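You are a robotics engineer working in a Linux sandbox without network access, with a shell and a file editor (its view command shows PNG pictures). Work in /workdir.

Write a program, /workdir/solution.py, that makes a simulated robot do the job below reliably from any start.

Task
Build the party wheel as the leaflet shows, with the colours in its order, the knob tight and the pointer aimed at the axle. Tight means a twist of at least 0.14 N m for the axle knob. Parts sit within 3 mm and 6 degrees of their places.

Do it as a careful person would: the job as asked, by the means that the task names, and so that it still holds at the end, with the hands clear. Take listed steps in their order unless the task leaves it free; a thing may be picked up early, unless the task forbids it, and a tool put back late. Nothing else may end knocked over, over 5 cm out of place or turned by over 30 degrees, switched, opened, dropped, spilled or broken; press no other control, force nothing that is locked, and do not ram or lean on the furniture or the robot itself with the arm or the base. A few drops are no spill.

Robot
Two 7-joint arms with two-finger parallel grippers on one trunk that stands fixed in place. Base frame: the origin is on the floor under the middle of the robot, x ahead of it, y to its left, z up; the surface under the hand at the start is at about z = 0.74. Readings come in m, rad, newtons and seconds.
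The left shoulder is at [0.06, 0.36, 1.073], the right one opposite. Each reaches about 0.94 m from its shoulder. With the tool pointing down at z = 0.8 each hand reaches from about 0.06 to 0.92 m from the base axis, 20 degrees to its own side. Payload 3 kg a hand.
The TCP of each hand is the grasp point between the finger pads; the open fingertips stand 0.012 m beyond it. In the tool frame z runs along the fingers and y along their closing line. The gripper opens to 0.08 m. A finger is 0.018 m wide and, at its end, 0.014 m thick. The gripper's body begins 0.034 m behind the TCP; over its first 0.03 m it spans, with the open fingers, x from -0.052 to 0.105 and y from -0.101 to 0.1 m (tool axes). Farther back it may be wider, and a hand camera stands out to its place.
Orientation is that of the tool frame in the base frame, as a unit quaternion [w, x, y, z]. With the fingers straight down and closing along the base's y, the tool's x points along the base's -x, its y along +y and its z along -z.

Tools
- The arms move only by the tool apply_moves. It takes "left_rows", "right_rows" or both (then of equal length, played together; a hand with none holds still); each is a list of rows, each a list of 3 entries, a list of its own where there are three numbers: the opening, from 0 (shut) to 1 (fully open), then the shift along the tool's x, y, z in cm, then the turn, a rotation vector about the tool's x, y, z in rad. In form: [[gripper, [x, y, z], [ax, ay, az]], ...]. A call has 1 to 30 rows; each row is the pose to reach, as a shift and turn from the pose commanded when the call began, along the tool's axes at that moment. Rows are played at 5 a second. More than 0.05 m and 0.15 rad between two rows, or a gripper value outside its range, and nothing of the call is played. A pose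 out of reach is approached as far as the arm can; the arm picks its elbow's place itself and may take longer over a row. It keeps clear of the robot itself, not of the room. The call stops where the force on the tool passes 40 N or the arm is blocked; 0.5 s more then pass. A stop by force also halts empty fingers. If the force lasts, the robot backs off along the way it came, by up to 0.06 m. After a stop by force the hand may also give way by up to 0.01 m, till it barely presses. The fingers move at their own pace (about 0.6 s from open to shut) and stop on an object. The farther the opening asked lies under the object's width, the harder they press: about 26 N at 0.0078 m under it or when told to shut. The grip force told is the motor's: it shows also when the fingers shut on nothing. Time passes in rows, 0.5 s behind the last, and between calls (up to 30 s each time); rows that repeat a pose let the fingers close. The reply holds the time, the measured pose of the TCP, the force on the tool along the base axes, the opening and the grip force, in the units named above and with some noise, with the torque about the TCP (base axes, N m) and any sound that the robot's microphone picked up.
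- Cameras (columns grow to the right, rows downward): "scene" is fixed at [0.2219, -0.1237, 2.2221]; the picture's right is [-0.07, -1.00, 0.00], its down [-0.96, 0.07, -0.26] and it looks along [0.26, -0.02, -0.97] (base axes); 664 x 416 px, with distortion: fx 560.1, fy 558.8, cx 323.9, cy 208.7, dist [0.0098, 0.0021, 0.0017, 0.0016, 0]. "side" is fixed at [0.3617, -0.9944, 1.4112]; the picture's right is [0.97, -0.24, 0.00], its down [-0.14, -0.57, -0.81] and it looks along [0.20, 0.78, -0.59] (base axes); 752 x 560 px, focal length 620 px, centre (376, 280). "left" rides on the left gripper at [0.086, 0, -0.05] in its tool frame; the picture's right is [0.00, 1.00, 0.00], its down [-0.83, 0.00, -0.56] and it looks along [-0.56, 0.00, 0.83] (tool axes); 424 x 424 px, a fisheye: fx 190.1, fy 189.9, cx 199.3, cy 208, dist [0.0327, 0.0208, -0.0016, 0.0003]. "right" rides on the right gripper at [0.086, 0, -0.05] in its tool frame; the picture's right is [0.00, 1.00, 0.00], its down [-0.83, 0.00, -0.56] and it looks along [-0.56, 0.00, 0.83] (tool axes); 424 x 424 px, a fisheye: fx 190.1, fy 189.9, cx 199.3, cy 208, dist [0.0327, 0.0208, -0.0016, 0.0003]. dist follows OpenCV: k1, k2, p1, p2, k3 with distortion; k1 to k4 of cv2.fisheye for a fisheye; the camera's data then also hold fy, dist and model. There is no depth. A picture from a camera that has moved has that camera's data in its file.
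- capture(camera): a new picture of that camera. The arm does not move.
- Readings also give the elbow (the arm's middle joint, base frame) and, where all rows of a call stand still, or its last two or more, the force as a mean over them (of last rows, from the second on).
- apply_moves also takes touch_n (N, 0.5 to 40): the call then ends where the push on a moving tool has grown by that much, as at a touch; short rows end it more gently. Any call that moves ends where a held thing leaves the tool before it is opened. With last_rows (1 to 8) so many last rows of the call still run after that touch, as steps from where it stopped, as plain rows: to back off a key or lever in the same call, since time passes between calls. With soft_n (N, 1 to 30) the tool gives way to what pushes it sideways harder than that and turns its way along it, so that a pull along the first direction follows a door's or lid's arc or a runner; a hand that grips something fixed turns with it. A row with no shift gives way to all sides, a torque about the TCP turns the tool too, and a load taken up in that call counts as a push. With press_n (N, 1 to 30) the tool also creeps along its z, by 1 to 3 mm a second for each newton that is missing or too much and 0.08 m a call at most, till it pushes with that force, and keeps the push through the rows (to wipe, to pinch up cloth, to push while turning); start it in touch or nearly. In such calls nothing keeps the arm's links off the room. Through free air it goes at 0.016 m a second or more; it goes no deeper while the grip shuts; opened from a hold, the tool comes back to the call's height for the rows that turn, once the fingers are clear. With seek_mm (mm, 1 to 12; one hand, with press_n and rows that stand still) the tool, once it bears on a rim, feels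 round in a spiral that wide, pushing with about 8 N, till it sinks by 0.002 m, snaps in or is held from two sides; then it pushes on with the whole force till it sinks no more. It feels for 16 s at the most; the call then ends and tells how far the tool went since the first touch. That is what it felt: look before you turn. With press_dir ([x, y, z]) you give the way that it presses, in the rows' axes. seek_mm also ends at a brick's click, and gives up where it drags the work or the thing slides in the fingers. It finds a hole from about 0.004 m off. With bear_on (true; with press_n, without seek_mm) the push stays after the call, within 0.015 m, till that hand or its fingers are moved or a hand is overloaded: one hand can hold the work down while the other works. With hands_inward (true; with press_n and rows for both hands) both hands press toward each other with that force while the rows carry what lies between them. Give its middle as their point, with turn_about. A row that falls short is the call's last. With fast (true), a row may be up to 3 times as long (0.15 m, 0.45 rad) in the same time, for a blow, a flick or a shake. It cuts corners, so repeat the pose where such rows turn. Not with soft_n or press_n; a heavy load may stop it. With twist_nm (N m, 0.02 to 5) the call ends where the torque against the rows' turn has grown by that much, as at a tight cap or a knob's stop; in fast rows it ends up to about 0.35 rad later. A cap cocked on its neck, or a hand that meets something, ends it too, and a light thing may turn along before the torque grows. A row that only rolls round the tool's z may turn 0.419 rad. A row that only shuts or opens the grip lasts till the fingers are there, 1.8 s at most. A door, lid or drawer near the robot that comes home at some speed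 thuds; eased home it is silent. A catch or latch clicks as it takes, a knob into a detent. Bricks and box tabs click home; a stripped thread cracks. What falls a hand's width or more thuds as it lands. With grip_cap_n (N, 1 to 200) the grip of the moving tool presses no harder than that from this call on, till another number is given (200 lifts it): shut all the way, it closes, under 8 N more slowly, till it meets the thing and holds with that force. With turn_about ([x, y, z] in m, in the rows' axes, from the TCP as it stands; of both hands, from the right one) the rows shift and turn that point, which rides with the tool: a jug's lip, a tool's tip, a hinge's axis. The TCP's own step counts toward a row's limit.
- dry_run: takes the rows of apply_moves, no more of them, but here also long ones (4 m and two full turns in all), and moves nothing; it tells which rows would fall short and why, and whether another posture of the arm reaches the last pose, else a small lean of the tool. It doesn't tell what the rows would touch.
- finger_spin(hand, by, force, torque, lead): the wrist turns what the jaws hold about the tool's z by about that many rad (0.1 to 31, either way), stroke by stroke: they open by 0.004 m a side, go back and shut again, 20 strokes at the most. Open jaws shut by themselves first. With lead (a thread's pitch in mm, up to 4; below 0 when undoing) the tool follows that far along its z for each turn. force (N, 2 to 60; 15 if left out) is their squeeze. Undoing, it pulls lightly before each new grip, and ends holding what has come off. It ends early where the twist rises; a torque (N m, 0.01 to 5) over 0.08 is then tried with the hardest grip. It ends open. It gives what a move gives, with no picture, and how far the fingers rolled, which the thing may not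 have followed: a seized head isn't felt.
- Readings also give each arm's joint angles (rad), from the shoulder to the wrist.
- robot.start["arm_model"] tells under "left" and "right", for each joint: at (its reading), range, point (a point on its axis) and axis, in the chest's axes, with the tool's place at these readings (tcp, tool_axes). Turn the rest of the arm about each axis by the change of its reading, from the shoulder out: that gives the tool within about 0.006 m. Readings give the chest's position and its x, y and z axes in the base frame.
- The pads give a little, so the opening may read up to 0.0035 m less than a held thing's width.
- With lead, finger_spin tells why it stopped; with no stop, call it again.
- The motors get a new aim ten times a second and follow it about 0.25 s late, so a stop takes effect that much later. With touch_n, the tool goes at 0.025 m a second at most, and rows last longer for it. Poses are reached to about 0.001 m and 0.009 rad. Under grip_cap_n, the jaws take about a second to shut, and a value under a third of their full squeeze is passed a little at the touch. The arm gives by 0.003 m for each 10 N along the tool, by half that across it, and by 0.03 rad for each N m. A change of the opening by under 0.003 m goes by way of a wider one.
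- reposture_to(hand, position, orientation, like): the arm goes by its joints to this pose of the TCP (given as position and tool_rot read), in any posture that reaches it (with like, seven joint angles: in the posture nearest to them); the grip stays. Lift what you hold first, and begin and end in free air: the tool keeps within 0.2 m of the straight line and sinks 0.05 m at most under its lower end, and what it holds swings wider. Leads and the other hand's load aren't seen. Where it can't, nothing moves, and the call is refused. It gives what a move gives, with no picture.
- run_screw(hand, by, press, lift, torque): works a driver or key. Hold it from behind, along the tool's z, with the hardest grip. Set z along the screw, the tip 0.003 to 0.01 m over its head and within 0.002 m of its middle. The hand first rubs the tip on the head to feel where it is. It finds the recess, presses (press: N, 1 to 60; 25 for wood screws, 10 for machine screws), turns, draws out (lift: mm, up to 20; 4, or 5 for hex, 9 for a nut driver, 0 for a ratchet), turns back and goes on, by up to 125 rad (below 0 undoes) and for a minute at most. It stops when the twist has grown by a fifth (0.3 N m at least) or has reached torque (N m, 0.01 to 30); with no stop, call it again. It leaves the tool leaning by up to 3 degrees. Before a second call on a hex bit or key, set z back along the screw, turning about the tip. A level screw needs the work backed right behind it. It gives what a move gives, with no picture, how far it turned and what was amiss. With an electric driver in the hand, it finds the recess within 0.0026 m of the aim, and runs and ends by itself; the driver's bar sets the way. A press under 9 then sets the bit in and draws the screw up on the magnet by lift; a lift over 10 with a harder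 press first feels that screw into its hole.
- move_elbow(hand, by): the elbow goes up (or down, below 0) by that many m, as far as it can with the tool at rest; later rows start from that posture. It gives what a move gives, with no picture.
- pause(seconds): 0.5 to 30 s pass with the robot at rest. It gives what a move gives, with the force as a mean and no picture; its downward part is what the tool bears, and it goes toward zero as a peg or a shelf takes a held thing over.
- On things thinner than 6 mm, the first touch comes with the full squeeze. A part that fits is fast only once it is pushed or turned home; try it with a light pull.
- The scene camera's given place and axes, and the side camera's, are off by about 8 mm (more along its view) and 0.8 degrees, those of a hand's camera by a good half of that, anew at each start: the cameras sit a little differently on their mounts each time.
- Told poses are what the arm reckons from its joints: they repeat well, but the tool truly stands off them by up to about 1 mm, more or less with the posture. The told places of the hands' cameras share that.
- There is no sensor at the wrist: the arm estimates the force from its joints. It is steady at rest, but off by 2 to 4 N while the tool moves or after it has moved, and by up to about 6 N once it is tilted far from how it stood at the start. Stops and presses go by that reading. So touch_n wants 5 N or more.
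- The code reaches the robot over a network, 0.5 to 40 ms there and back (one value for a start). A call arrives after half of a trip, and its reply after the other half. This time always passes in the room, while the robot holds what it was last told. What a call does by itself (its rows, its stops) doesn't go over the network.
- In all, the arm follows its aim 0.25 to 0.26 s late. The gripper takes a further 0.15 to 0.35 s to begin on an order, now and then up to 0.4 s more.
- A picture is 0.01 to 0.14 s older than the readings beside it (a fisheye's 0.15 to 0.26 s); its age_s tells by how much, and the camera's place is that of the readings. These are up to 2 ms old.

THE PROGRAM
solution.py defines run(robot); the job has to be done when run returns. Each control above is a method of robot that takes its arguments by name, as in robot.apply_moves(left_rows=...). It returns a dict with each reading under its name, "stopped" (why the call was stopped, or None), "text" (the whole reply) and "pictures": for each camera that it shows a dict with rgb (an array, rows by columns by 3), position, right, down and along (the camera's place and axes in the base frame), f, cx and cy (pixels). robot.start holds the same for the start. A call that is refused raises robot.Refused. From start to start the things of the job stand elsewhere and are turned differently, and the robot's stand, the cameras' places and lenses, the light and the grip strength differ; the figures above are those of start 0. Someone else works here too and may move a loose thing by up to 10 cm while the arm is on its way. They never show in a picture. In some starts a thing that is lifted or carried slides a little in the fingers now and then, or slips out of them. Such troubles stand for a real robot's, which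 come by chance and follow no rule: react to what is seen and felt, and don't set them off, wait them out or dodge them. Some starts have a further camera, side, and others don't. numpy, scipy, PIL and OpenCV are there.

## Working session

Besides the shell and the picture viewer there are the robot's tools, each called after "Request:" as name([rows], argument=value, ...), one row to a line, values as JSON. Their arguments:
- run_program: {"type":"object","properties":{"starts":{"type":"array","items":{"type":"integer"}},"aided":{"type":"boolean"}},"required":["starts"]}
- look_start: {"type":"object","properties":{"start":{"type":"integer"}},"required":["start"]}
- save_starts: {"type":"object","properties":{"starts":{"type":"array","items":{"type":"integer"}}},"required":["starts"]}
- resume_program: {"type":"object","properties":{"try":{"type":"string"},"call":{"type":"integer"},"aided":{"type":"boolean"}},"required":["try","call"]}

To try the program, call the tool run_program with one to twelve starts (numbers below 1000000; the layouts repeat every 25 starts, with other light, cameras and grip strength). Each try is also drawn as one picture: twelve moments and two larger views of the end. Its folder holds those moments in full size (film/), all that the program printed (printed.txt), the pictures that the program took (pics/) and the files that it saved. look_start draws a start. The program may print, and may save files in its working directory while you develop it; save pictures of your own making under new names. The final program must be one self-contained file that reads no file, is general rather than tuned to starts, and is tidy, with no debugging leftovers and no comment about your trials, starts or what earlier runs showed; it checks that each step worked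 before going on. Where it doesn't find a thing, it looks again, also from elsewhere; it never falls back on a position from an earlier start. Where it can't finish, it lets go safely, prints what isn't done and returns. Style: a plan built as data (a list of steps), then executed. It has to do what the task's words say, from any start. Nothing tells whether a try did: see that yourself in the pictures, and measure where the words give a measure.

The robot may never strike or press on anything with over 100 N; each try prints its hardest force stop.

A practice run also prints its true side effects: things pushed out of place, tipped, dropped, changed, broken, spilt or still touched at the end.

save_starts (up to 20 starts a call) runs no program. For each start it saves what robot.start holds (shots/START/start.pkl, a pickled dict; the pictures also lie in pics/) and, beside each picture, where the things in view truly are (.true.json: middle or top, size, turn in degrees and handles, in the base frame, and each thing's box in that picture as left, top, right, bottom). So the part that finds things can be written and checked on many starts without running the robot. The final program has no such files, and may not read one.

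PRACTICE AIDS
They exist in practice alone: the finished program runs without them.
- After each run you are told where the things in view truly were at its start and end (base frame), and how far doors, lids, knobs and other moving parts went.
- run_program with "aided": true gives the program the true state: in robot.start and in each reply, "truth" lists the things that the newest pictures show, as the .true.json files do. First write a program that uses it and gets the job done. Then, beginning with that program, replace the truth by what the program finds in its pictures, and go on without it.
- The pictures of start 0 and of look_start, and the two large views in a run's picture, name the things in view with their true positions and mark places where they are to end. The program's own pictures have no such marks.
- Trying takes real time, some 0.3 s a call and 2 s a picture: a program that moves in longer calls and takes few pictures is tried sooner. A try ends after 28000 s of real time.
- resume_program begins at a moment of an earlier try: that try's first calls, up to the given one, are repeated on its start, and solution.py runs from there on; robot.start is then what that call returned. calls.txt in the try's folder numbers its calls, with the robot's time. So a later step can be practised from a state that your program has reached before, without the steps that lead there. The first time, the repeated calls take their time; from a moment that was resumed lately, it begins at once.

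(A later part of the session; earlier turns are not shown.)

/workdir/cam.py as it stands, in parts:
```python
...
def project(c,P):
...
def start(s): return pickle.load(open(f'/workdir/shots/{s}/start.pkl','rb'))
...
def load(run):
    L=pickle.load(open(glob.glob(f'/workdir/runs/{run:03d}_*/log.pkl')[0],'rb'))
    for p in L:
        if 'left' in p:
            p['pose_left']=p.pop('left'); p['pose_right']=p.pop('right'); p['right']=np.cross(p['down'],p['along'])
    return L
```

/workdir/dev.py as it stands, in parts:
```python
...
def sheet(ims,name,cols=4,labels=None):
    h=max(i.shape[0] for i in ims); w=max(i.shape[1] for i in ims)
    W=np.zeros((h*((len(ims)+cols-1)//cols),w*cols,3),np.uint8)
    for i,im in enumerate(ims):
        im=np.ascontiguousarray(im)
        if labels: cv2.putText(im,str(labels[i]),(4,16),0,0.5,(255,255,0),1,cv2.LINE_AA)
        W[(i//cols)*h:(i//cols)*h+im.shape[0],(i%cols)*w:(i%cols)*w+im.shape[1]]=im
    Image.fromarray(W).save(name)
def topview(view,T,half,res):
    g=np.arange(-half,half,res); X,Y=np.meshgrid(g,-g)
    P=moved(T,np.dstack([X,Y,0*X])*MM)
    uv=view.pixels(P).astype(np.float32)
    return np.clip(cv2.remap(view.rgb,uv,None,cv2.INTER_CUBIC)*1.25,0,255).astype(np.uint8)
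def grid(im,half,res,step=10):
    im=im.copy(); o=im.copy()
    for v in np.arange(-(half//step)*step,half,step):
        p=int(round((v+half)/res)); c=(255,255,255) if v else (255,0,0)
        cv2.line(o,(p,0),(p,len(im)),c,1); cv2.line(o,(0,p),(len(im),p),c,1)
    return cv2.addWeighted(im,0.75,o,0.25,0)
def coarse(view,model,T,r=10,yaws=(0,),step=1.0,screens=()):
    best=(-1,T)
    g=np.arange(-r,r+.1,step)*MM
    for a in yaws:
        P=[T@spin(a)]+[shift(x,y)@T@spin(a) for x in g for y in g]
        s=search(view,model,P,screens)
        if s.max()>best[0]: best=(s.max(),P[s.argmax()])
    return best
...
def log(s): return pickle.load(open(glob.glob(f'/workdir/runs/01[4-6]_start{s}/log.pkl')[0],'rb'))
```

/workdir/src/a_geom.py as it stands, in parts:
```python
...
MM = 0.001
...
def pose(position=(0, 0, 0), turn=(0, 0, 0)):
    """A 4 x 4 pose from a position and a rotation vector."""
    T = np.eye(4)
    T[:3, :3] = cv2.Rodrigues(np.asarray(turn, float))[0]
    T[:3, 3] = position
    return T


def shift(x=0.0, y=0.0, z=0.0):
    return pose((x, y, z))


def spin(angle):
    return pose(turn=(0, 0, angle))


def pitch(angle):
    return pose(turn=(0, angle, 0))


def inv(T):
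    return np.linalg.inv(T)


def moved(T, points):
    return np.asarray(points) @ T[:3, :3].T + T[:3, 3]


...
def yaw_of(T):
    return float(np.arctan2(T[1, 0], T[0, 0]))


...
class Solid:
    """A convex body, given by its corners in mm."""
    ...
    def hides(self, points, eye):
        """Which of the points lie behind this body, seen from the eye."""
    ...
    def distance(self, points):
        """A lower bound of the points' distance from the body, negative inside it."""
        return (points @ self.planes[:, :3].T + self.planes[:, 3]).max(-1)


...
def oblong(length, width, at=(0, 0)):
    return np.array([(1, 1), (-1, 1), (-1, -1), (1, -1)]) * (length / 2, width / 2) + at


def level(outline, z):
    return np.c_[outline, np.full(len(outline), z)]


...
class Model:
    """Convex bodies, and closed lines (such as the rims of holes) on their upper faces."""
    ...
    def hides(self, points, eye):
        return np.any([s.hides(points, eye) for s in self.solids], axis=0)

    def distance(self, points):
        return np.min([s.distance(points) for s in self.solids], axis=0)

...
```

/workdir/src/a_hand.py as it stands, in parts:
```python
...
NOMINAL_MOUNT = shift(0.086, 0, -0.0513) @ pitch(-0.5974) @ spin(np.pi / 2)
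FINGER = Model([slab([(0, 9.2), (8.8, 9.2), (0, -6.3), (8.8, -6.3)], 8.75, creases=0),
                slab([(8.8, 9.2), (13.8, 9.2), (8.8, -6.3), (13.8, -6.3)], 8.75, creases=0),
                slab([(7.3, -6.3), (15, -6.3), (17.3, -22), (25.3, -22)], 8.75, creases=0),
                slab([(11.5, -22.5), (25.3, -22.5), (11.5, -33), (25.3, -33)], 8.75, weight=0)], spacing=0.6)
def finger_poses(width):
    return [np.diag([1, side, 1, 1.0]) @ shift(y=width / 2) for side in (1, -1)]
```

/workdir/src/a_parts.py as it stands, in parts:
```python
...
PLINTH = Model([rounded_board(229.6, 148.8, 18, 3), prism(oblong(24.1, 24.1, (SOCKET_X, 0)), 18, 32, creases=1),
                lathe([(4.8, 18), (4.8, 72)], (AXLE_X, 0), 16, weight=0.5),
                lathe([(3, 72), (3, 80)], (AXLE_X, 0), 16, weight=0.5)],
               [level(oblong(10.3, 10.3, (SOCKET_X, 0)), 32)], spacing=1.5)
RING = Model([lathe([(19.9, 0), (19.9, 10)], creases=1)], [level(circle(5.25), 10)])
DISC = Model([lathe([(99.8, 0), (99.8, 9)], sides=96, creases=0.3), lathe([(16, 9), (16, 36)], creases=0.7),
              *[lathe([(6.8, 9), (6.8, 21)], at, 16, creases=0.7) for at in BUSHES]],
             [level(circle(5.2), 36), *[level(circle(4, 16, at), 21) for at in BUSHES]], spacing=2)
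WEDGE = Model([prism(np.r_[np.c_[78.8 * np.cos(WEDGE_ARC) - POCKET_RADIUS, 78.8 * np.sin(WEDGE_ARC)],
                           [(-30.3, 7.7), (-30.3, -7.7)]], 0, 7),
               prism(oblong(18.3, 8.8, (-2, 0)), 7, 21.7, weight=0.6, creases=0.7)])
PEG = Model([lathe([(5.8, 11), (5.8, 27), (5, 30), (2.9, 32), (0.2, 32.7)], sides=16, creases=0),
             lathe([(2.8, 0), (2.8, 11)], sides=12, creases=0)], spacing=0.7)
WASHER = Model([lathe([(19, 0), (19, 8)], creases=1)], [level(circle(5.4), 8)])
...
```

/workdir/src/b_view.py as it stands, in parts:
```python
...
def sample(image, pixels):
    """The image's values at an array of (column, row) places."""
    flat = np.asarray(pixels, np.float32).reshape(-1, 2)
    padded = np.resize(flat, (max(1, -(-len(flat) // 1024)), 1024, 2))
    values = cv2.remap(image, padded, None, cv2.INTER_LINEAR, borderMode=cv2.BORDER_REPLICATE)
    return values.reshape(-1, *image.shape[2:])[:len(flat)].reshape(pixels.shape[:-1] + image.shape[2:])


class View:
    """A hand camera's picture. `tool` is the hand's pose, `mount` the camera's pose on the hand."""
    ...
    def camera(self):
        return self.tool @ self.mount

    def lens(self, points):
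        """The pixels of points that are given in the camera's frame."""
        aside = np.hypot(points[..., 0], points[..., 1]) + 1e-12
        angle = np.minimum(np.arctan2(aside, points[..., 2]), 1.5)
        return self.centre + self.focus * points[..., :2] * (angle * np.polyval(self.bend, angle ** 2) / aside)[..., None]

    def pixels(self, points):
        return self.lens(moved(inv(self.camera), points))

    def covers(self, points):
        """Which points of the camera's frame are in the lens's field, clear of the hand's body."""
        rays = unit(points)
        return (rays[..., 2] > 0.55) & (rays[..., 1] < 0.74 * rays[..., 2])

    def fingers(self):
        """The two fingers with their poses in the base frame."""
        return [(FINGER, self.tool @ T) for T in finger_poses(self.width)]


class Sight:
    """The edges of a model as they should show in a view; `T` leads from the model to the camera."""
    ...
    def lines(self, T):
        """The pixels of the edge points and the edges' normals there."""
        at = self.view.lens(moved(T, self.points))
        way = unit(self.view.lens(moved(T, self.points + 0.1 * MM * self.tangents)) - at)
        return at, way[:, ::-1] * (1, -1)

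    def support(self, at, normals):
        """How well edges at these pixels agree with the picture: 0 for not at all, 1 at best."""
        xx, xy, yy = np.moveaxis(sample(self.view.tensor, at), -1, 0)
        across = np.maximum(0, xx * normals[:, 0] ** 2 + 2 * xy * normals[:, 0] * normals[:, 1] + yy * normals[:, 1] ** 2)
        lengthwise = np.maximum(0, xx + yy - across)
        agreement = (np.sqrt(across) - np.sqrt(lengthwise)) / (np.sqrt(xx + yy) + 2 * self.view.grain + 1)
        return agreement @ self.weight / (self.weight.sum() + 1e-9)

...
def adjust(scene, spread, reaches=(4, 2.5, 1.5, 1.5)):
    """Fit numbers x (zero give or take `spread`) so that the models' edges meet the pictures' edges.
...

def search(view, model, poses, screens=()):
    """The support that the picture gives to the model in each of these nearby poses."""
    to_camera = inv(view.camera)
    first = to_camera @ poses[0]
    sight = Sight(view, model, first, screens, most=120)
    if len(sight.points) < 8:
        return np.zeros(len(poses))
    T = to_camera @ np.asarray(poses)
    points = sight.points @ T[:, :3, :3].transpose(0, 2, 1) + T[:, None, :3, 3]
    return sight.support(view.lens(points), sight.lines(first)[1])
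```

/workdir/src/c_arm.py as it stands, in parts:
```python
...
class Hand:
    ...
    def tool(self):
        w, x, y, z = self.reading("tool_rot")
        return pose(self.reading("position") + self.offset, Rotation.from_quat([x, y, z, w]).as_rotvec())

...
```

View /workdir/v/a.png

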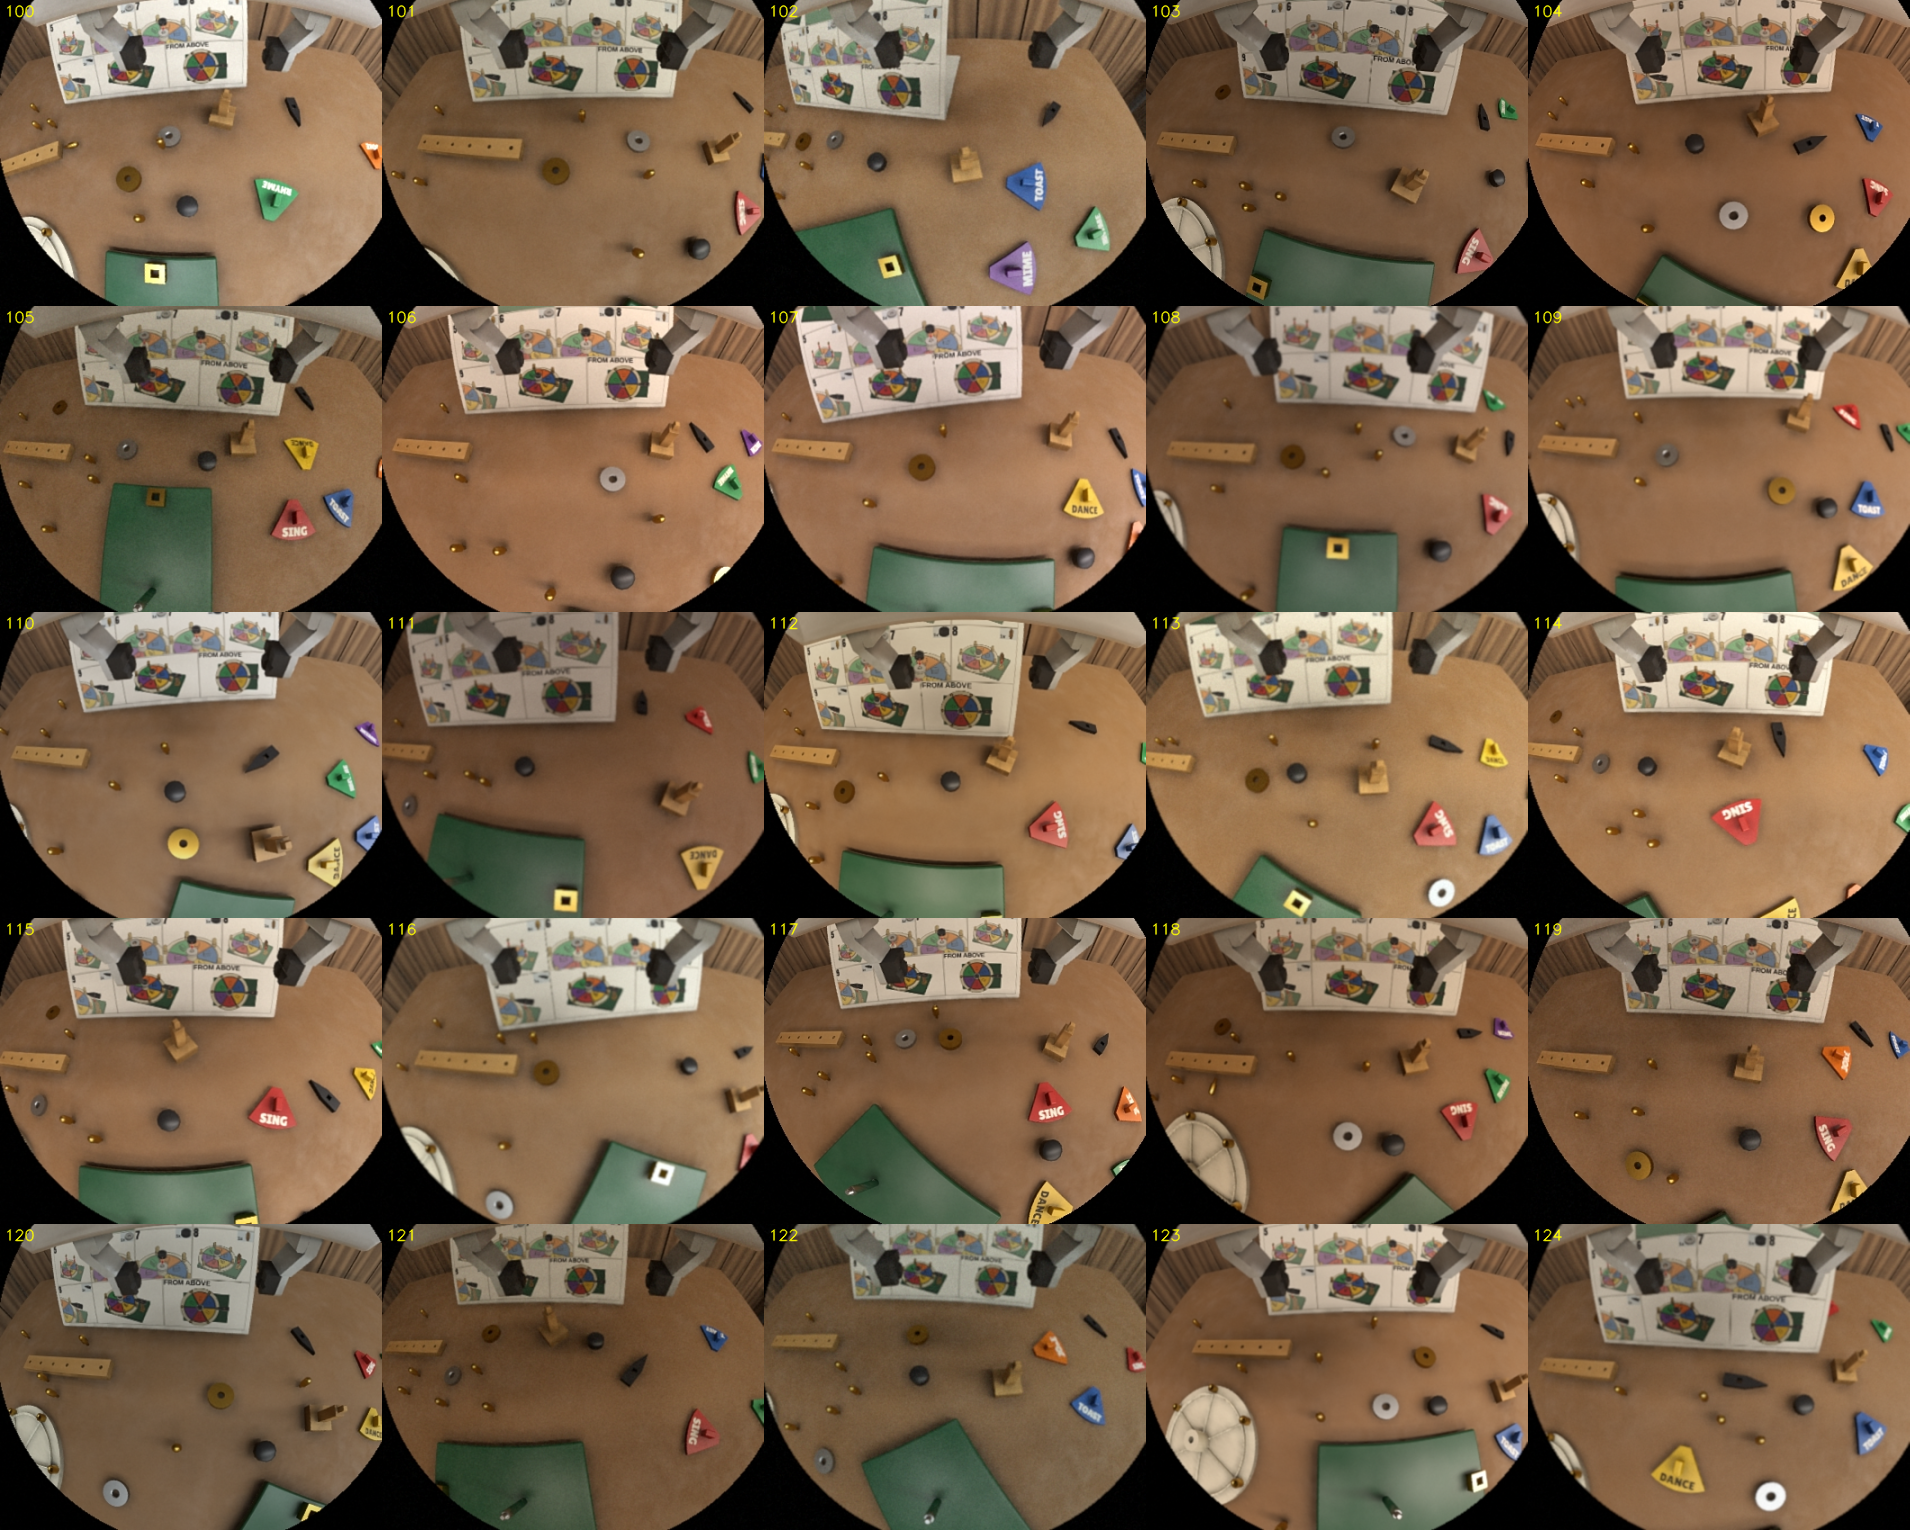

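```bash
cd /workdir; python - <<'E'
import re
s=open('src/b_view.py').read()
i=s.index('def search(view')
s=s[:i]+'''def grid(reach, step, axes=2):
    """Offsets on a level grid (or one in space) within a reach."""
    ticks = np.arange(-(reach // step), reach // step + 1) * step
    offsets = np.array(list(itertools.product(ticks, ticks, ticks if axes == 3 else [0.0])))
    return offsets[np.linalg.norm(offsets, axis=1) <= reach + 1e-9]


def search(view, model, T, offsets, screens=()):
    """The support that the picture gives to the model at pose T moved by each offset, and the share in sight."""
    to_camera = inv(view.camera)
    sight = Sight(view, model, to_camera @ T, [(m, to_camera @ S) for m, S in screens], most=100)
    if len(sight.points) < 8:
        return np.zeros(len(offsets)), 0.0
    points = moved(to_camera @ T, sight.points) + (offsets @ to_camera[:3, :3].T)[:, None]
    return sight.support(view.lens(points), sight.lines(to_camera @ T)[1]), sight.share
'''
open('src/b_view.py','w').write(s)
d=open('dev.py').read()
d=d.replace('def grid(im','def gridim(im')
i=d.index('def coarse'); j=d.index('def aff')
d=d[:i]+'''def coarse(view,model,T,r=10,yaws=(0,),step=1.0,screens=()):
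    best=(-1,T); O=grid(r*MM,step*MM)
    for a in yaws:
        s,_=search(view,model,T@spin(a),O,screens)
        if s.max()>best[0]: best=(s.max(),pose(O[s.argmax()])@T@spin(a))
    return best
'''+d[j:]
d+='''
def views(s):
    M=pickle.load(open('/workdir/mounts.pkl','rb'))[s]; out=[]
    for p in log(s):
        v=View(p,p['width'],M[p['cam']]); v.cam=p['cam']; v.tag=p['tag']; v.truth=p['truth']; out.append(v)
    return out
'''
open('dev.py','w').write(d)
E
cat > e1.py <<'E'
from dev import *
def plinth_truth(v):
    t=[t for t in v.truth if t['name']=='wheel plinth'][0]
    return shift(t['centre'][0],t['centre'][1],.74)@spin(np.radians(t['yaw']))
def fingers_only(v):
    O=grid(.016,.0015,3)
    sc=sum(search(v,FINGER,T,O)[0] for _,T in v.fingers())
    M0=pose(-O[sc.argmax()]@v.tool[:3,:3])@NOMINAL_MOUNT
    scene=lambda x:[(v,FINGER,inv(pose(x)@M0)@f,()) for f in finger_poses(v.width)]
    x,s=adjust(scene,[.002]*3)
    return pose(x)@M0,np.mean(s)
out={}
for s in range(100,125):
    V=[]
    for p in log(s):
        v=View(p,p['width'],NOMINAL_MOUNT); v.cam=p['cam']; v.tag=p['tag']; v.truth=p['truth']; V.append(v)
    out[s]={}; print(s,end=' ')
    for cam in('left','right'):
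        W=[v for v in V if v.cam==cam]; C=[v for v in W if v.tag=='cal']
        M0,sup=fingers_only(W[0])
        for v in W: v.mount=M0
        T0=coarse(C[-1],PLINTH,plinth_truth(C[-1]),r=6,yaws=(0,np.pi))[1]
        def scene(x):
            M=M0@pose(x[:3],x[3:6]); T=shift(*x[6:9])@T0@spin(x[9])
            F=lambda v:[(FINGER,inv(M)@f) for f in finger_poses(v.width)]
            return [(v,m,S,()) for v in (W[0],C[0]) for m,S in F(v)]+[(v,PLINTH,inv(v.tool@M)@T,F(v)) for v in C]
        x,su=adjust(scene,[.003]*3+[.008]*3+[.004,.004,.003,.03],(6,4,2.5,1.5,1.5))
        M=M0@pose(x[:3],x[3:6]); out[s][cam]=M
        print(cam,round(sup,2),((M[:3,3]-M0[:3,3])*1e3).round(1),np.min(su).round(2),end=' | ')
    print()
pickle.dump(out,open('mounts.pkl','wb'))
E
time python e1.py; python -c "
from dev import *
for t in log(113)[1]['truth']: print(t)
" | cut -c1-250 | head -5
```

```text
100 left 0.56 [-0.4  0.1 -0.4] 0.55 | right 0.54 [-0.6 -1.  -0.8] 0.52 | 
101 left 0.52 [-0.1 -0.1  0.1] 0.44 | right 0.56 [-0.2 -0.4 -0.2] 0.55 | 
102 left 0.57 [-0.4 -0.5 -0.3] 0.56 | right 0.52 [-0.1  0.   0.1] 0.5 | 
103 left 0.54 [-0.2 -1.1  0.7] 0.49 | right 0.56 [-0.6  0.1 -0.7] 0.55 | 
104 left 0.54 [-0.7 -0.1 -0.7] 0.52 | right 0.57 [-0.1  0.7  0.1] 0.54 | 
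105 left 0.59 [-0.5 -0.1 -0.4] 0.56 | right 0.46 [-0.5  0.2 -0.3] 0.44 | 
106 left 0.55 [-0.   0.7  0.4] 0.51 | right 0.55 [0.1 0.3 0.3] 0.55 | 
107 left 0.57 [-0.2 -1.3  0.3] 0.55 | right 0.57 [-0.  -0.3  0.4] 0.51 | 
108 left 0.56 [-0.2 -0.   0.1] 0.53 | right 0.55 [-0.3  0.6  0.2] 0.51 | 
109 left 0.51 [-0.4 -0.9 -0.2] 0.48 | right 0.59 [-0.2 -0.2  0.1] 0.55 | 
110 left 0.6 [-0.5 -0.5 -0.5] 0.55 | right 0.54 [-0.1 -0.5  0.6] 0.56 | 
111 left 0.55 [-0.4 -0.5 -0.5] 0.53 | right 0.54 [-0.  -0.4  0.7] 0.5 | 
112 left 0.53 [-0.4 -1.  -0.2] 0.5 | right 0.58 [-0.1 -0.4 -0.2] 0.58 | 
113 left 0.51 [-0.2  0.4  0.3] 0.5 | right 0.54 [-0.3  0.3 -0.1] 0.5 | 
114 left 0.54 [-0.  -0.9  0.7] 0.49 | right 0.57 [-0.4 -0.9 -0.2] 0.56 | 
115 left 0.56 [-0.1 -0.7  0.1] 0.51 | right 0.57 [-0.3  0.4 -0.1] 0.54 | 
116 left 0.56 [-0.1 -0.4 -0. ] 0.53 | right 0.53 [-0.1 -0.4  0.4] 0.52 | 
117 left 0.57 [-0.4 -1.1  0.1] 0.56 | right 0.6 [-0.1 -0.4 -0. ] 0.59 | 
118 left 0.52 [-0.4 -0.5 -0.3] 0.42 | right 0.55 [-0.4  0.4 -0.3] 0.52 | 
119 left 0.57 [-0.4 -0.9 -0.4] 0.52 | right 0.52 [-0.5 -0.3 -0.4] 0.5 | 
120 left 0.51 [-0.4 -1.1 -0.1] 0.5 | right 0.58 [-0.4 -0.2 -0.6] 0.58 | 
121 left 0.55 [ 0.1 -0.5  1.1] 0.55 | right 0.49 [ 0.  -0.9  0.4] 0.47 | 
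122 left 0.55 [-0.6 -1.1 -0.6] 0.53 | right 0.5 [-0.6 -1.  -0.6] 0.49 | 
123 left 0.58 [-0.3 -0.6  0. ] 0.56 | right 0.55 [ 0.  -0.9  0.2] 0.54 | 
124 left 0.53 [-0.2 -0.3 -0.1] 0.48 | right 0.51 [ 0.1 -0.8  0.6] 0.51 | 
{'name': 'wheel plinth', 'centre': [0.498, -0.026, 0.78], 'size': [0.231, 0.15, 0.081], 'yaw': -28.0, 'tilt': 0, 'foot_top_z': [0.74, 0.821]}
{'name': 'bearing ring', 'centre': [0.742, 0.014, 0.745], 'size': [0.04, 0.04, 0.01], 'yaw': 168.0, 'tilt': 0, 'foot_top_z': [0.74, 0.75]}
{'name': 'wheel disc', 'centre': [0.499, 0.302, 0.758], 'size': [0.2, 0.2, 0.036], 'yaw': 39.0, 'tilt': 0, 'foot_top_z': [0.74, 0.776]}
{'name': 'red wedge', 'centre': [0.666, -0.25, 0.751], 'size': [0.076, 0.062, 0.022], 'yaw': 20.0, 'tilt': 0, 'foot_top_z': [0.74, 0.762]}
{'name': 'wheel peg', 'centre': [0.81, -0.006, 0.756], 'size': [0.012, 0.012, 0.033], 'yaw': -111.0, 'tilt': 0, 'foot_top_z': [0.74, 0.773]}
real	0m28.281s
user	0m36.228s
sys	0m0.412s
```

```bash
cd /workdir; cat > e2.py <<'E'
from dev import *
def table_colour(v):
    P=np.array([(x,y,.74) for x in np.arange(.33,.95,.01) for y in np.arange(-.6,.42,.01)])
    Q=moved(inv(v.camera),P); ok=v.covers(Q)&(np.linalg.norm(Q,axis=1)<.42)
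    c=sample(v.rgb,v.lens(Q[ok])); 
    hsv=cv2.cvtColor(c[None]/255,cv2.COLOR_RGB2HSV)[0]; b=(hsv[:,0]>12)&(hsv[:,0]<42)&(hsv[:,1]>.25)&(hsv[:,1]<.75)
    return np.median(c[b],0),b.mean()
if __name__=='__main__':
  for s in (100,105,106,111,113,120):
    for cam in ('left','right'):
        print(s,cam,end=' ')
        for v in views(s):
            if v.cam==cam:
                c,f=table_colour(v); print(f'{c[0]:.0f}/{c[1]/c[0]:.2f}/{c[2]/c[0]:.2f}',end=' ')
        print()
E
python e2.py
```

```text
100 left 159/0.74/0.53 159/0.74/0.54 161/0.75/0.57 157/0.75/0.56 167/0.77/0.59 156/0.74/0.55 171/0.75/0.56 177/0.76/0.56 191/0.78/0.61 167/0.75/0.56 
100 right 176/0.79/0.59 157/0.77/0.57 185/0.78/0.57 193/0.78/0.57 204/0.79/0.59 190/0.79/0.58 182/0.78/0.59 174/0.78/0.58 164/0.78/0.58 188/0.79/0.62 
105 left 130/0.76/0.53 114/0.76/0.52 127/0.76/0.55 127/0.76/0.54 113/0.76/0.54 125/0.76/0.54 146/0.78/0.58 141/0.78/0.56 
105 right 120/0.75/0.51 119/0.74/0.50 131/0.74/0.50 137/0.74/0.50 147/0.75/0.50 137/0.74/0.50 127/0.75/0.51 121/0.74/0.49 112/0.74/0.49 141/0.76/0.54 
106 left 126/0.73/0.50 128/0.73/0.49 126/0.73/0.51 133/0.73/0.50 118/0.73/0.50 132/0.73/0.50 139/0.75/0.54 104/0.74/0.50 
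106 right 150/0.71/0.49 154/0.71/0.49 145/0.71/0.48 156/0.70/0.47 158/0.71/0.48 145/0.71/0.48 156/0.71/0.49 161/0.71/0.49 151/0.70/0.48 154/0.73/0.52 
111 left 131/0.74/0.52 123/0.74/0.51 114/0.74/0.53 128/0.74/0.53 124/0.74/0.53 141/0.74/0.54 153/0.75/0.54 136/0.76/0.55 
111 right 123/0.70/0.49 110/0.71/0.48 115/0.70/0.48 132/0.70/0.48 133/0.70/0.48 139/0.70/0.48 106/0.71/0.49 114/0.71/0.48 103/0.71/0.48 117/0.72/0.51 
113 left 143/0.73/0.48 150/0.73/0.49 148/0.74/0.50 169/0.75/0.50 152/0.74/0.49 154/0.74/0.50 166/0.76/0.53 164/0.75/0.51 
113 right 170/0.77/0.52 160/0.75/0.50 163/0.76/0.50 173/0.76/0.50 159/0.76/0.51 183/0.77/0.51 153/0.76/0.51 164/0.75/0.50 149/0.75/0.50 176/0.77/0.54 
120 left 123/0.80/0.58 104/0.79/0.56 104/0.80/0.59 107/0.80/0.59 122/0.79/0.57 122/0.79/0.58 137/0.81/0.62 116/0.79/0.57 
120 right 102/0.78/0.57 112/0.79/0.57 120/0.78/0.56 113/0.77/0.55 110/0.78/0.56 120/0.79/0.57 119/0.79/0.57 124/0.79/0.56 121/0.79/0.57 129/0.80/0.60 
```

```bash
cd /workdir; cat > e3.py <<'E'
from dev import *
from e2 import table_colour
import matplotlib; matplotlib.use('Agg')
E
python -c "import matplotlib; print(matplotlib.__version__)"; cat > e3.py <<'E'
from dev import *
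from e2 import table_colour
MOD={'bearing ring':RING,'hub washer':WASHER,'wheel peg':PEG,'wheel disc':DISC,'wheel plinth':PLINTH}
def skin(model,n=400):
    rng=np.random.default_rng(0); lo,hi=model.corners.min(0),model.corners.max(0)
    P=rng.uniform(lo,hi,(40000,3)); P=P[model.distance(P)<-0.0015]; return P[:n]
D={}
SK={m:skin(m) for m in [*MOD.values(),WEDGE]}
for s in range(100,125):
    for v in views(s):
        if v.tag!='survey': continue
        hsv=cv2.cvtColor((v.rgb/table_colour(v)[0]*np.array([.55,.41,.29])).astype(np.float32),cv2.COLOR_RGB2HSV)
        for t in v.truth:
            m=WEDGE if 'wedge' in t['name'] else MOD.get(t['name'])
            if m is None or t['tilt']>20: continue
            T=shift(*t['centre'][:2],.74)@spin(np.radians(t['yaw']-(90 if m is WEDGE else 0)))
            P=moved(T,SK[m]); Q=moved(inv(v.camera),P); ok=v.covers(Q)
            for f,S in v.fingers(): ok&=~f.hides(moved(inv(S),P),moved(inv(S),v.camera[:3,3]))
            if ok.mean()<.9 or np.linalg.norm(Q.mean(0))>.42: continue
            uv=v.lens(Q[ok]).round().astype(int).clip(0,423)
            D.setdefault(t['name'],[]).append(hsv[uv[:,1],uv[:,0]])
        P=np.array([(x,y,.74) for x in np.arange(.33,.5,.005) for y in np.arange(-.6,-.3,.005)]+[(x,y,.74) for x in np.arange(.6,.8,.005) for y in np.arange(-.3,.3,.005)]); Q=moved(inv(v.camera),P); ok=v.covers(Q)&(np.linalg.norm(Q,axis=1)<.42)
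        if ok.sum()>100:
            uv=v.lens(Q[ok]).round().astype(int).clip(0,423); D.setdefault('table',[]).append(hsv[uv[:,1],uv[:,0]])
for k,L in D.items():
    A=np.concatenate(L); h0=np.degrees(np.angle(np.exp(1j*np.radians(A[:,0])).mean()))
    f=lambda A: np.c_[(A[:,0]-h0+180)%360-180+h0,A[:,1:]]
    M=np.array([np.median(f(a),0) for a in L]); A=f(A)
    print(f'{k:14s}',len(L),'pix 10/50/90',*[np.percentile(A[:,i],[10,50,90]).round(2) for i in range(3)],' medians 1/50/99',*[np.percentile(M[:,i],[1,50,99]).round(2) for i in range(3)])
E
python e3.py
```

```text
wheel plinth   53 pix 10/50/90 [121.55 130.61 135.08] [0.27 0.39 0.47] [0.25 0.31 0.42]  medians 1/50/99 [125.59 130.78 135.01] [0.26 0.39 0.44] [0.27 0.3  0.42]
bearing ring   68 pix 10/50/90 [31.14 34.3  37.85] [0.7  0.82 0.93] [0.28 0.38 0.59]  medians 1/50/99 [30.89 34.82 63.88] [0.47 0.81 0.93] [0.27 0.39 1.02]
wheel disc     57 pix 10/50/90 [34.27 38.05 41.43] [0.16 0.2  0.27] [0.52 0.72 0.86]  medians 1/50/99 [32.21 38.35 40.94] [0.14 0.2  0.24] [0.63 0.72 0.89]
wheel peg      436 pix 10/50/90 [30.18 33.   39.19] [0.55 0.85 0.94] [0.34 0.41 0.69]  medians 1/50/99 [30.13 33.01 37.93] [0.67 0.85 0.94] [0.33 0.41 0.57]
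table          227 pix 10/50/90 [26.04 27.73 36.56] [0.38 0.46 0.51] [0.44 0.56 0.67]  medians 1/50/99 [26.64 27.81 36.93] [0.25 0.46 0.49] [0.52 0.56 0.69]
hub washer     66 pix 10/50/90 [13.96 26.63 32.66] [0.04 0.17 0.3 ] [0.31 0.47 0.76]  medians 1/50/99 [-118.18   26.69   37.06] [0.02 0.16 0.29] [0.32 0.5  1.  ]
red wedge      74 pix 10/50/90 [ 2.03  3.44 14.22] [0.21 0.67 0.78] [0.51 0.69 0.86]  medians 1/50/99 [ 2.35  3.38 12.31] [0.35 0.72 0.76] [0.54 0.69 0.8 ]
yellow wedge   62 pix 10/50/90 [42.06 44.41 45.96] [0.64 0.78 0.89] [0.5  0.73 0.87]  medians 1/50/99 [42.31 44.56 46.2 ] [0.55 0.8  0.85] [0.64 0.77 0.84]
blue wedge     78 pix 10/50/90 [-141.88 -139.75 -131.04] [0.09 0.55 0.68] [0.43 0.6  0.81]  medians 1/50/99 [-141.29 -140.   -135.38] [0.36 0.58 0.66] [0.48 0.6  0.75]
green wedge    73 pix 10/50/90 [102.47 133.19 136.74] [0.13 0.5  0.62] [0.4  0.56 0.8 ]  medians 1/50/99 [128.67 133.52 136.76] [0.29 0.52 0.59] [0.42 0.56 0.67]
orange wedge   62 pix 10/50/90 [21.51 23.94 25.95] [0.27 0.78 0.89] [0.6  0.76 0.9 ]  medians 1/50/99 [20.67 24.01 27.24] [0.56 0.81 0.86] [0.67 0.78 0.89]
purple wedge   56 pix 10/50/90 [-82.63 -77.51 -28.16] [0.08 0.44 0.54] [0.38 0.53 0.8 ]  medians 1/50/99 [-85.52 -77.96 -74.47] [0.27 0.48 0.52] [0.42 0.52 0.71]Traceback (most recent call last):
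  File "<string>", line 1, in <module>
    import matplotlib; print(matplotlib.__version__)
    ^^^^^^^^^^^^^^^^^
ModuleNotFoundError: No module named 'matplotlib'
```

```bash
cd /workdir; ls runs/012_start10/ runs/012_start10/film runs/016_start124/film| head -60; python - <<'E'
from dev import *
import cam
ims=[];lab=[]
for s in range(25):
    st=start(s)
    if 'side' in st['pictures']:
        c=st['pictures']['side']
        for h in('left','right'):
            uv=cam.project(c,np.array(st[h+'_position'])+[0,0,.08]); 
            M=np.array([[2,0,240-2*uv[0]],[0,2,240-2*uv[1]]]); 
            if h=='right': ims.append(cv2.warpAffine(c['rgb'],M,(480,480),flags=cv2.INTER_CUBIC)); lab.append(s)
print(lab)
sheet(ims[:6],'v/a.png',3,lab)
E
```

```text
runs/012_start10/:
calls.txt
film
film.png
log.pkl
pics
printed.txt
solution.py

runs/012_start10/film:
00_103s.png
01_109s.png
02_116s.png
03_124s.png
04_133s.png
05_141s.png
06_141s.png
07_151s.png
08_160s.png
09_170s.png
10_226s.png
11_229s.png

runs/016_start124/film:
00_0s.png
01_5s.png
02_12s.png
03_18s.png
04_23s.png
05_30s.png
06_43s.png
07_51s.png
08_58s.png
09_65s.png
10_73s.png
11_76s.png
[0, 1, 2, 3, 4, 5, 6, 7, 8, 9, 10, 11, 12, 13, 14, 15, 16, 17, 18, 19, 20, 21, 22, 23, 24]
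```

View /workdir/v/a.png

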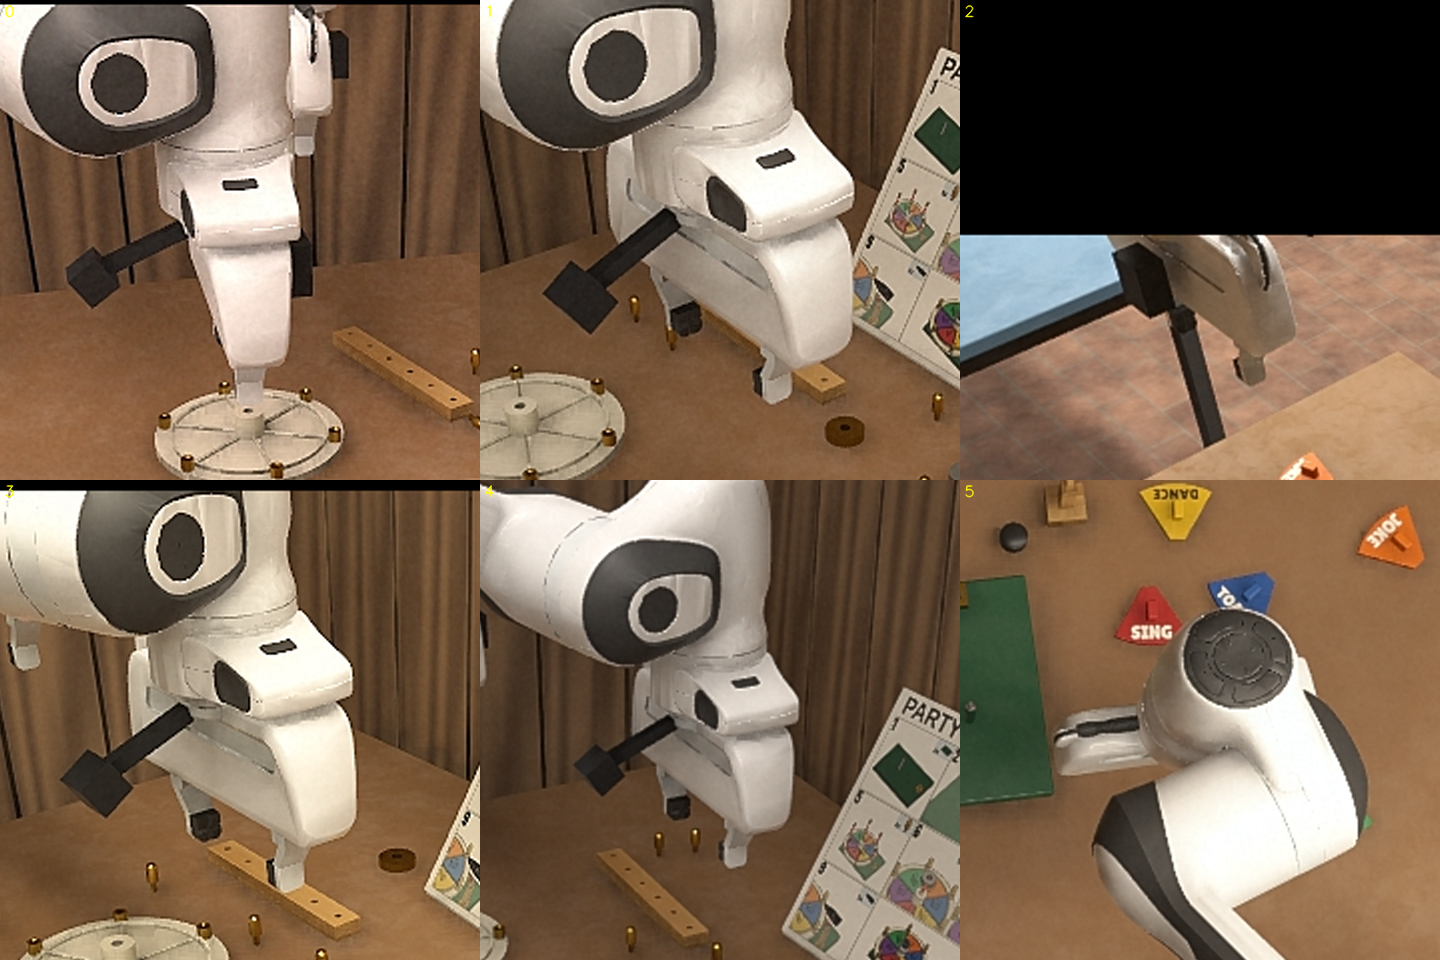

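```bash
cd /workdir; python - <<'E'
from dev import *
import cam
V=[v for v in views(102) if v.cam=='right' and v.tag=='survey']
ims=[cv2.resize(v.rgb[170:370,170:424].astype(np.uint8),None,fx=2.4,fy=2.4,interpolation=cv2.INTER_CUBIC) for v in V[1:4]]
for s in (3,4,24):
    c=start(s)['pictures']['side']; uv=cam.project(c,[.98,0,.85]); M=np.array([[1.5,0,305-1.5*uv[0]],[0,1.5,240-1.5*uv[1]]]); ims.append(cv2.warpAffine(c['rgb'],M,(610,480),flags=cv2.INTER_CUBIC))
sheet(ims,'v/a.png',3)
E
```

```text
(no output)
```

View /workdir/v/a.png

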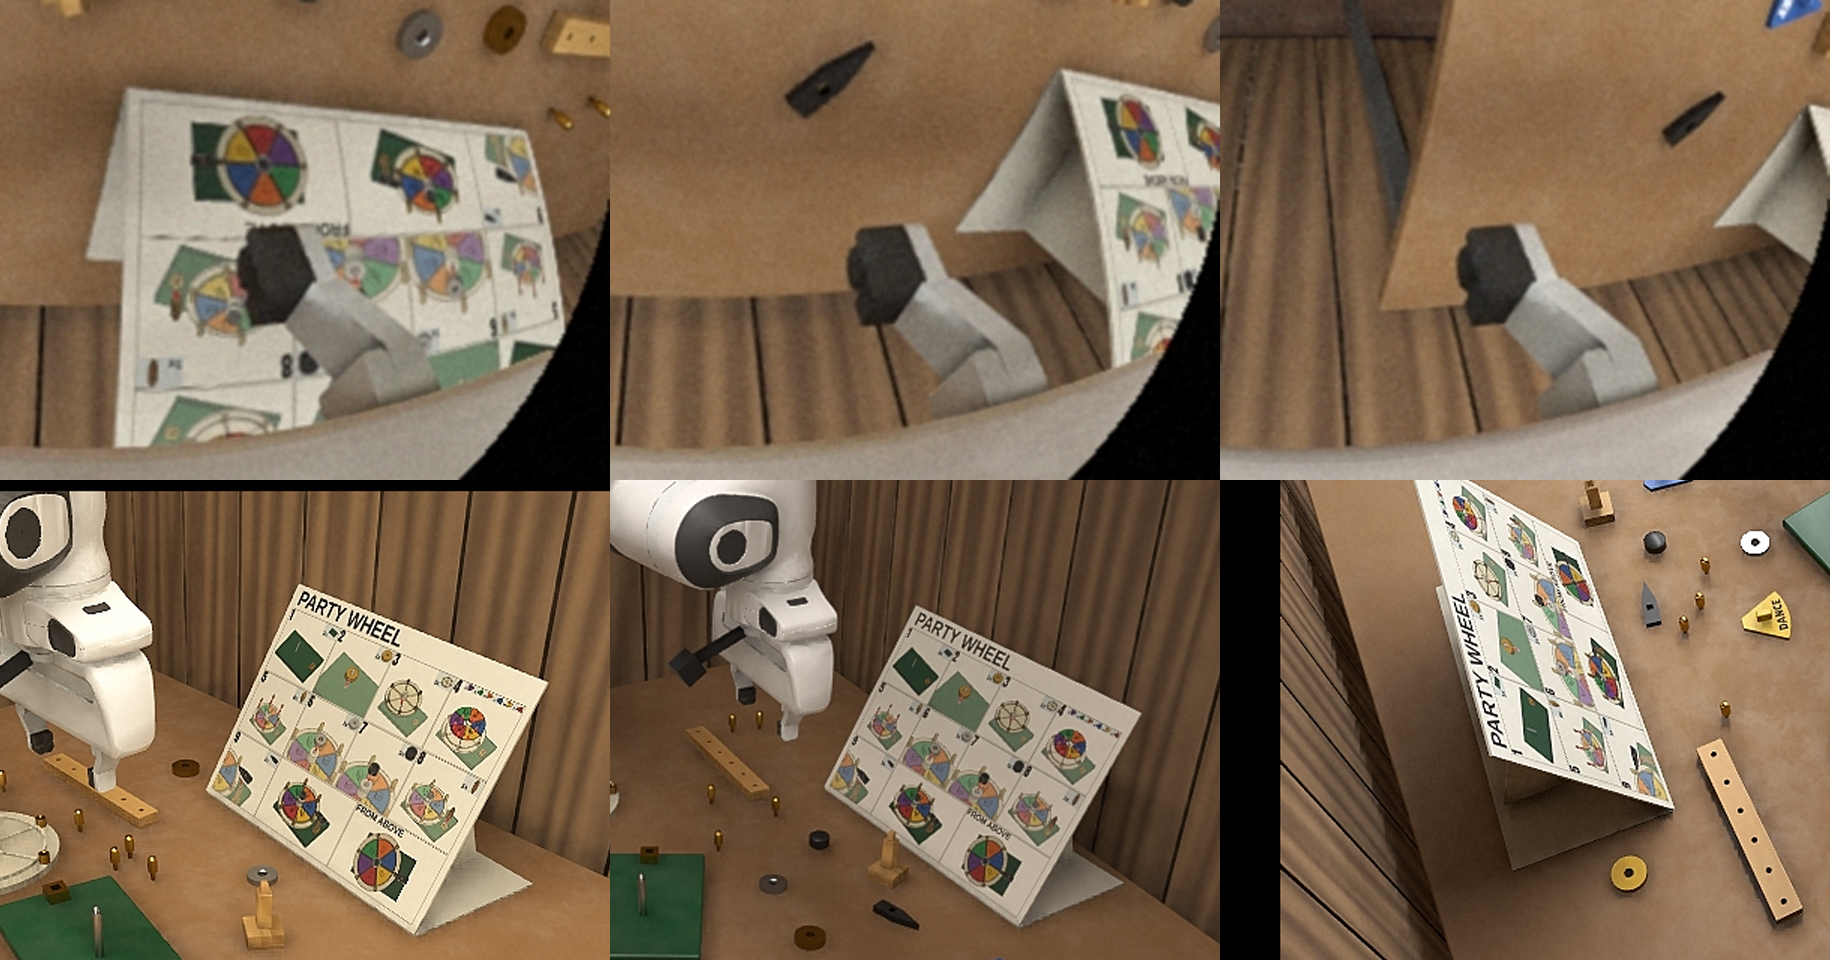

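```bash
cd /workdir; cat > e4.py <<'E'
from dev import *
import cam
from scipy.optimize import least_squares
def back(v,uv,z=.74):
    r=least_squares(lambda p:v.pixels(np.array([p[0],p[1],z]))-uv,[.85,0]); return np.r_[r.x,z]
V=[v for v in views(102) if v.tag=='survey']; R=[v for v in V if v.cam=='right']
c=lambda x,y: np.array([170+x/2.4-.3,170+y/2.4-.3])
a,b,d=back(R[1],c(126,88)),back(R[1],c(527,130)),back(R[1],c(87,258))
print(a,b,d,np.linalg.norm(a-b),np.linalg.norm(a-d), back(R[2],c(1062-610,70)),back(R[2],c(957-610,231)))
T0=pose((a+b)/2)@spin(np.arctan2((b-a)[1],(b-a)[0])-np.pi/2)
def board(W,H,lean): return Model([Solid(moved(pitch(lean),np.r_[level(oblong(2,W,(1,0)),0),level(oblong(2,W,(1,0)),H)]),creases=0)],spacing=4)
B=board(420,297,0)
for lean0 in (20,25,30,35):
    f=lambda x: shift(x[0],x[1],x[5])@T0@spin(x[2])@pitch(np.radians(lean0)+x[3])@np.diag([1,1+x[4],1,1])
    x,s=adjust(lambda x:[(v,B,inv(v.camera)@f(x),[(m,inv(v.camera)@S) for m,S in v.fingers()]) for v in (V[1],V[2],R[1],R[2])],[.005,.005,.03,.1,.05,.003],(10,8,6,4,2,1.5))
    print(f(x)[:3,3],np.degrees(yaw_of(f(x))),lean0+np.degrees(x[3]),420*(1+x[4]),np.round(s,2))
# height from side pictures
for s,pts in ((3,[(206,790),(415,932),(300,584),(548,682),(533,883)]),(4,[(824-610,793),(1019-610,925),(916-610,605),(1141-610,714),(1125-610,881)])):
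    c=start(s)['pictures']['side']; uv0=cam.project(c,[.98,0,.85]); P=(np.array(pts,float)-[305,720])/1.5+uv0
    def g(p):
        T=shift(p[0],p[1],.74)@spin(p[2]); W,H,l,D=p[3:]
        Q=[(0,W/2,0),(0,-W/2,0),(H*np.sin(l),W/2,H*np.cos(l)),(H*np.sin(l),-W/2,H*np.cos(l)),(D,-W/2,0)]
        return (cam.project(c,moved(T,Q))-P).ravel()
    r=least_squares(g,[.9,0,0,.42,.3,.5,.15]); print(r.x,np.degrees(r.x[5]),r.cost)
E
python e4.py
```

```text
[ 0.844 -0.094  0.74 ] [0.896 0.338 0.74 ] [ 1.036 -0.116  0.74 ] 0.4345709772529279 0.1925758102866726 [ 0.844 -0.086  0.74 ] [ 1.034 -0.112  0.74 ]
[0.865 0.115 0.743] -7.22500884715763 29.549304788905594 419.69902875780923 [0.84 0.85 0.7  0.8 ]
[0.865 0.115 0.743] -7.226892569781326 29.574459452168668 419.6951868896594 [0.84 0.85 0.7  0.8 ]
[0.865 0.115 0.743] -7.229194227830516 29.598857318469054 419.69224026440224 [0.84 0.85 0.7  0.8 ]
[0.865 0.115 0.743] -7.232093450107143 29.627026429795862 419.6863424007509 [0.84 0.85 0.7  0.8 ]
[ 0.868 -0.112 -0.103  0.418  0.3    0.529  0.191] 30.299611224717356 2.3676608929671947
[ 0.88  -0.162  0.117  0.409  0.3    0.524  0.194] 30.04199865696675 3.527751940027571
```

```bash
cd /workdir; cat >> e4.py <<'E'
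T=f(x)@np.diag([1,1/(1+x[4]),1,1])
ys=np.arange(210,-210,-.35); zs=np.arange(160,-5,-.35); Y,Z=np.meshgrid(ys,zs)
im=sample(R[1].rgb,R[1].pixels(moved(T,np.dstack([0*Y,Y,Z])*MM))).astype(np.uint8)
for y in range(-200,201,20): cv2.line(im,(int((210-y)/.35),0),(int((210-y)/.35),12),(255,0,0)); cv2.putText(im,str(y),(int((210-y)/.35)-12,24),0,.4,(255,0,0))
for z in range(0,161,20): cv2.line(im,(1180,int((160-z)/.35)),(1200,int((160-z)/.35)),(255,0,0)); cv2.putText(im,str(z),(1150,int((160-z)/.35)),0,.4,(255,0,0))
t=gridim(topview(V[2],shift(.79,.33,.76),150,.25),150,.25,20)[300:900]
sheet([im,t],'v/a.png',1)
E
python e4.py >/dev/null
```

```text
(no output)
```

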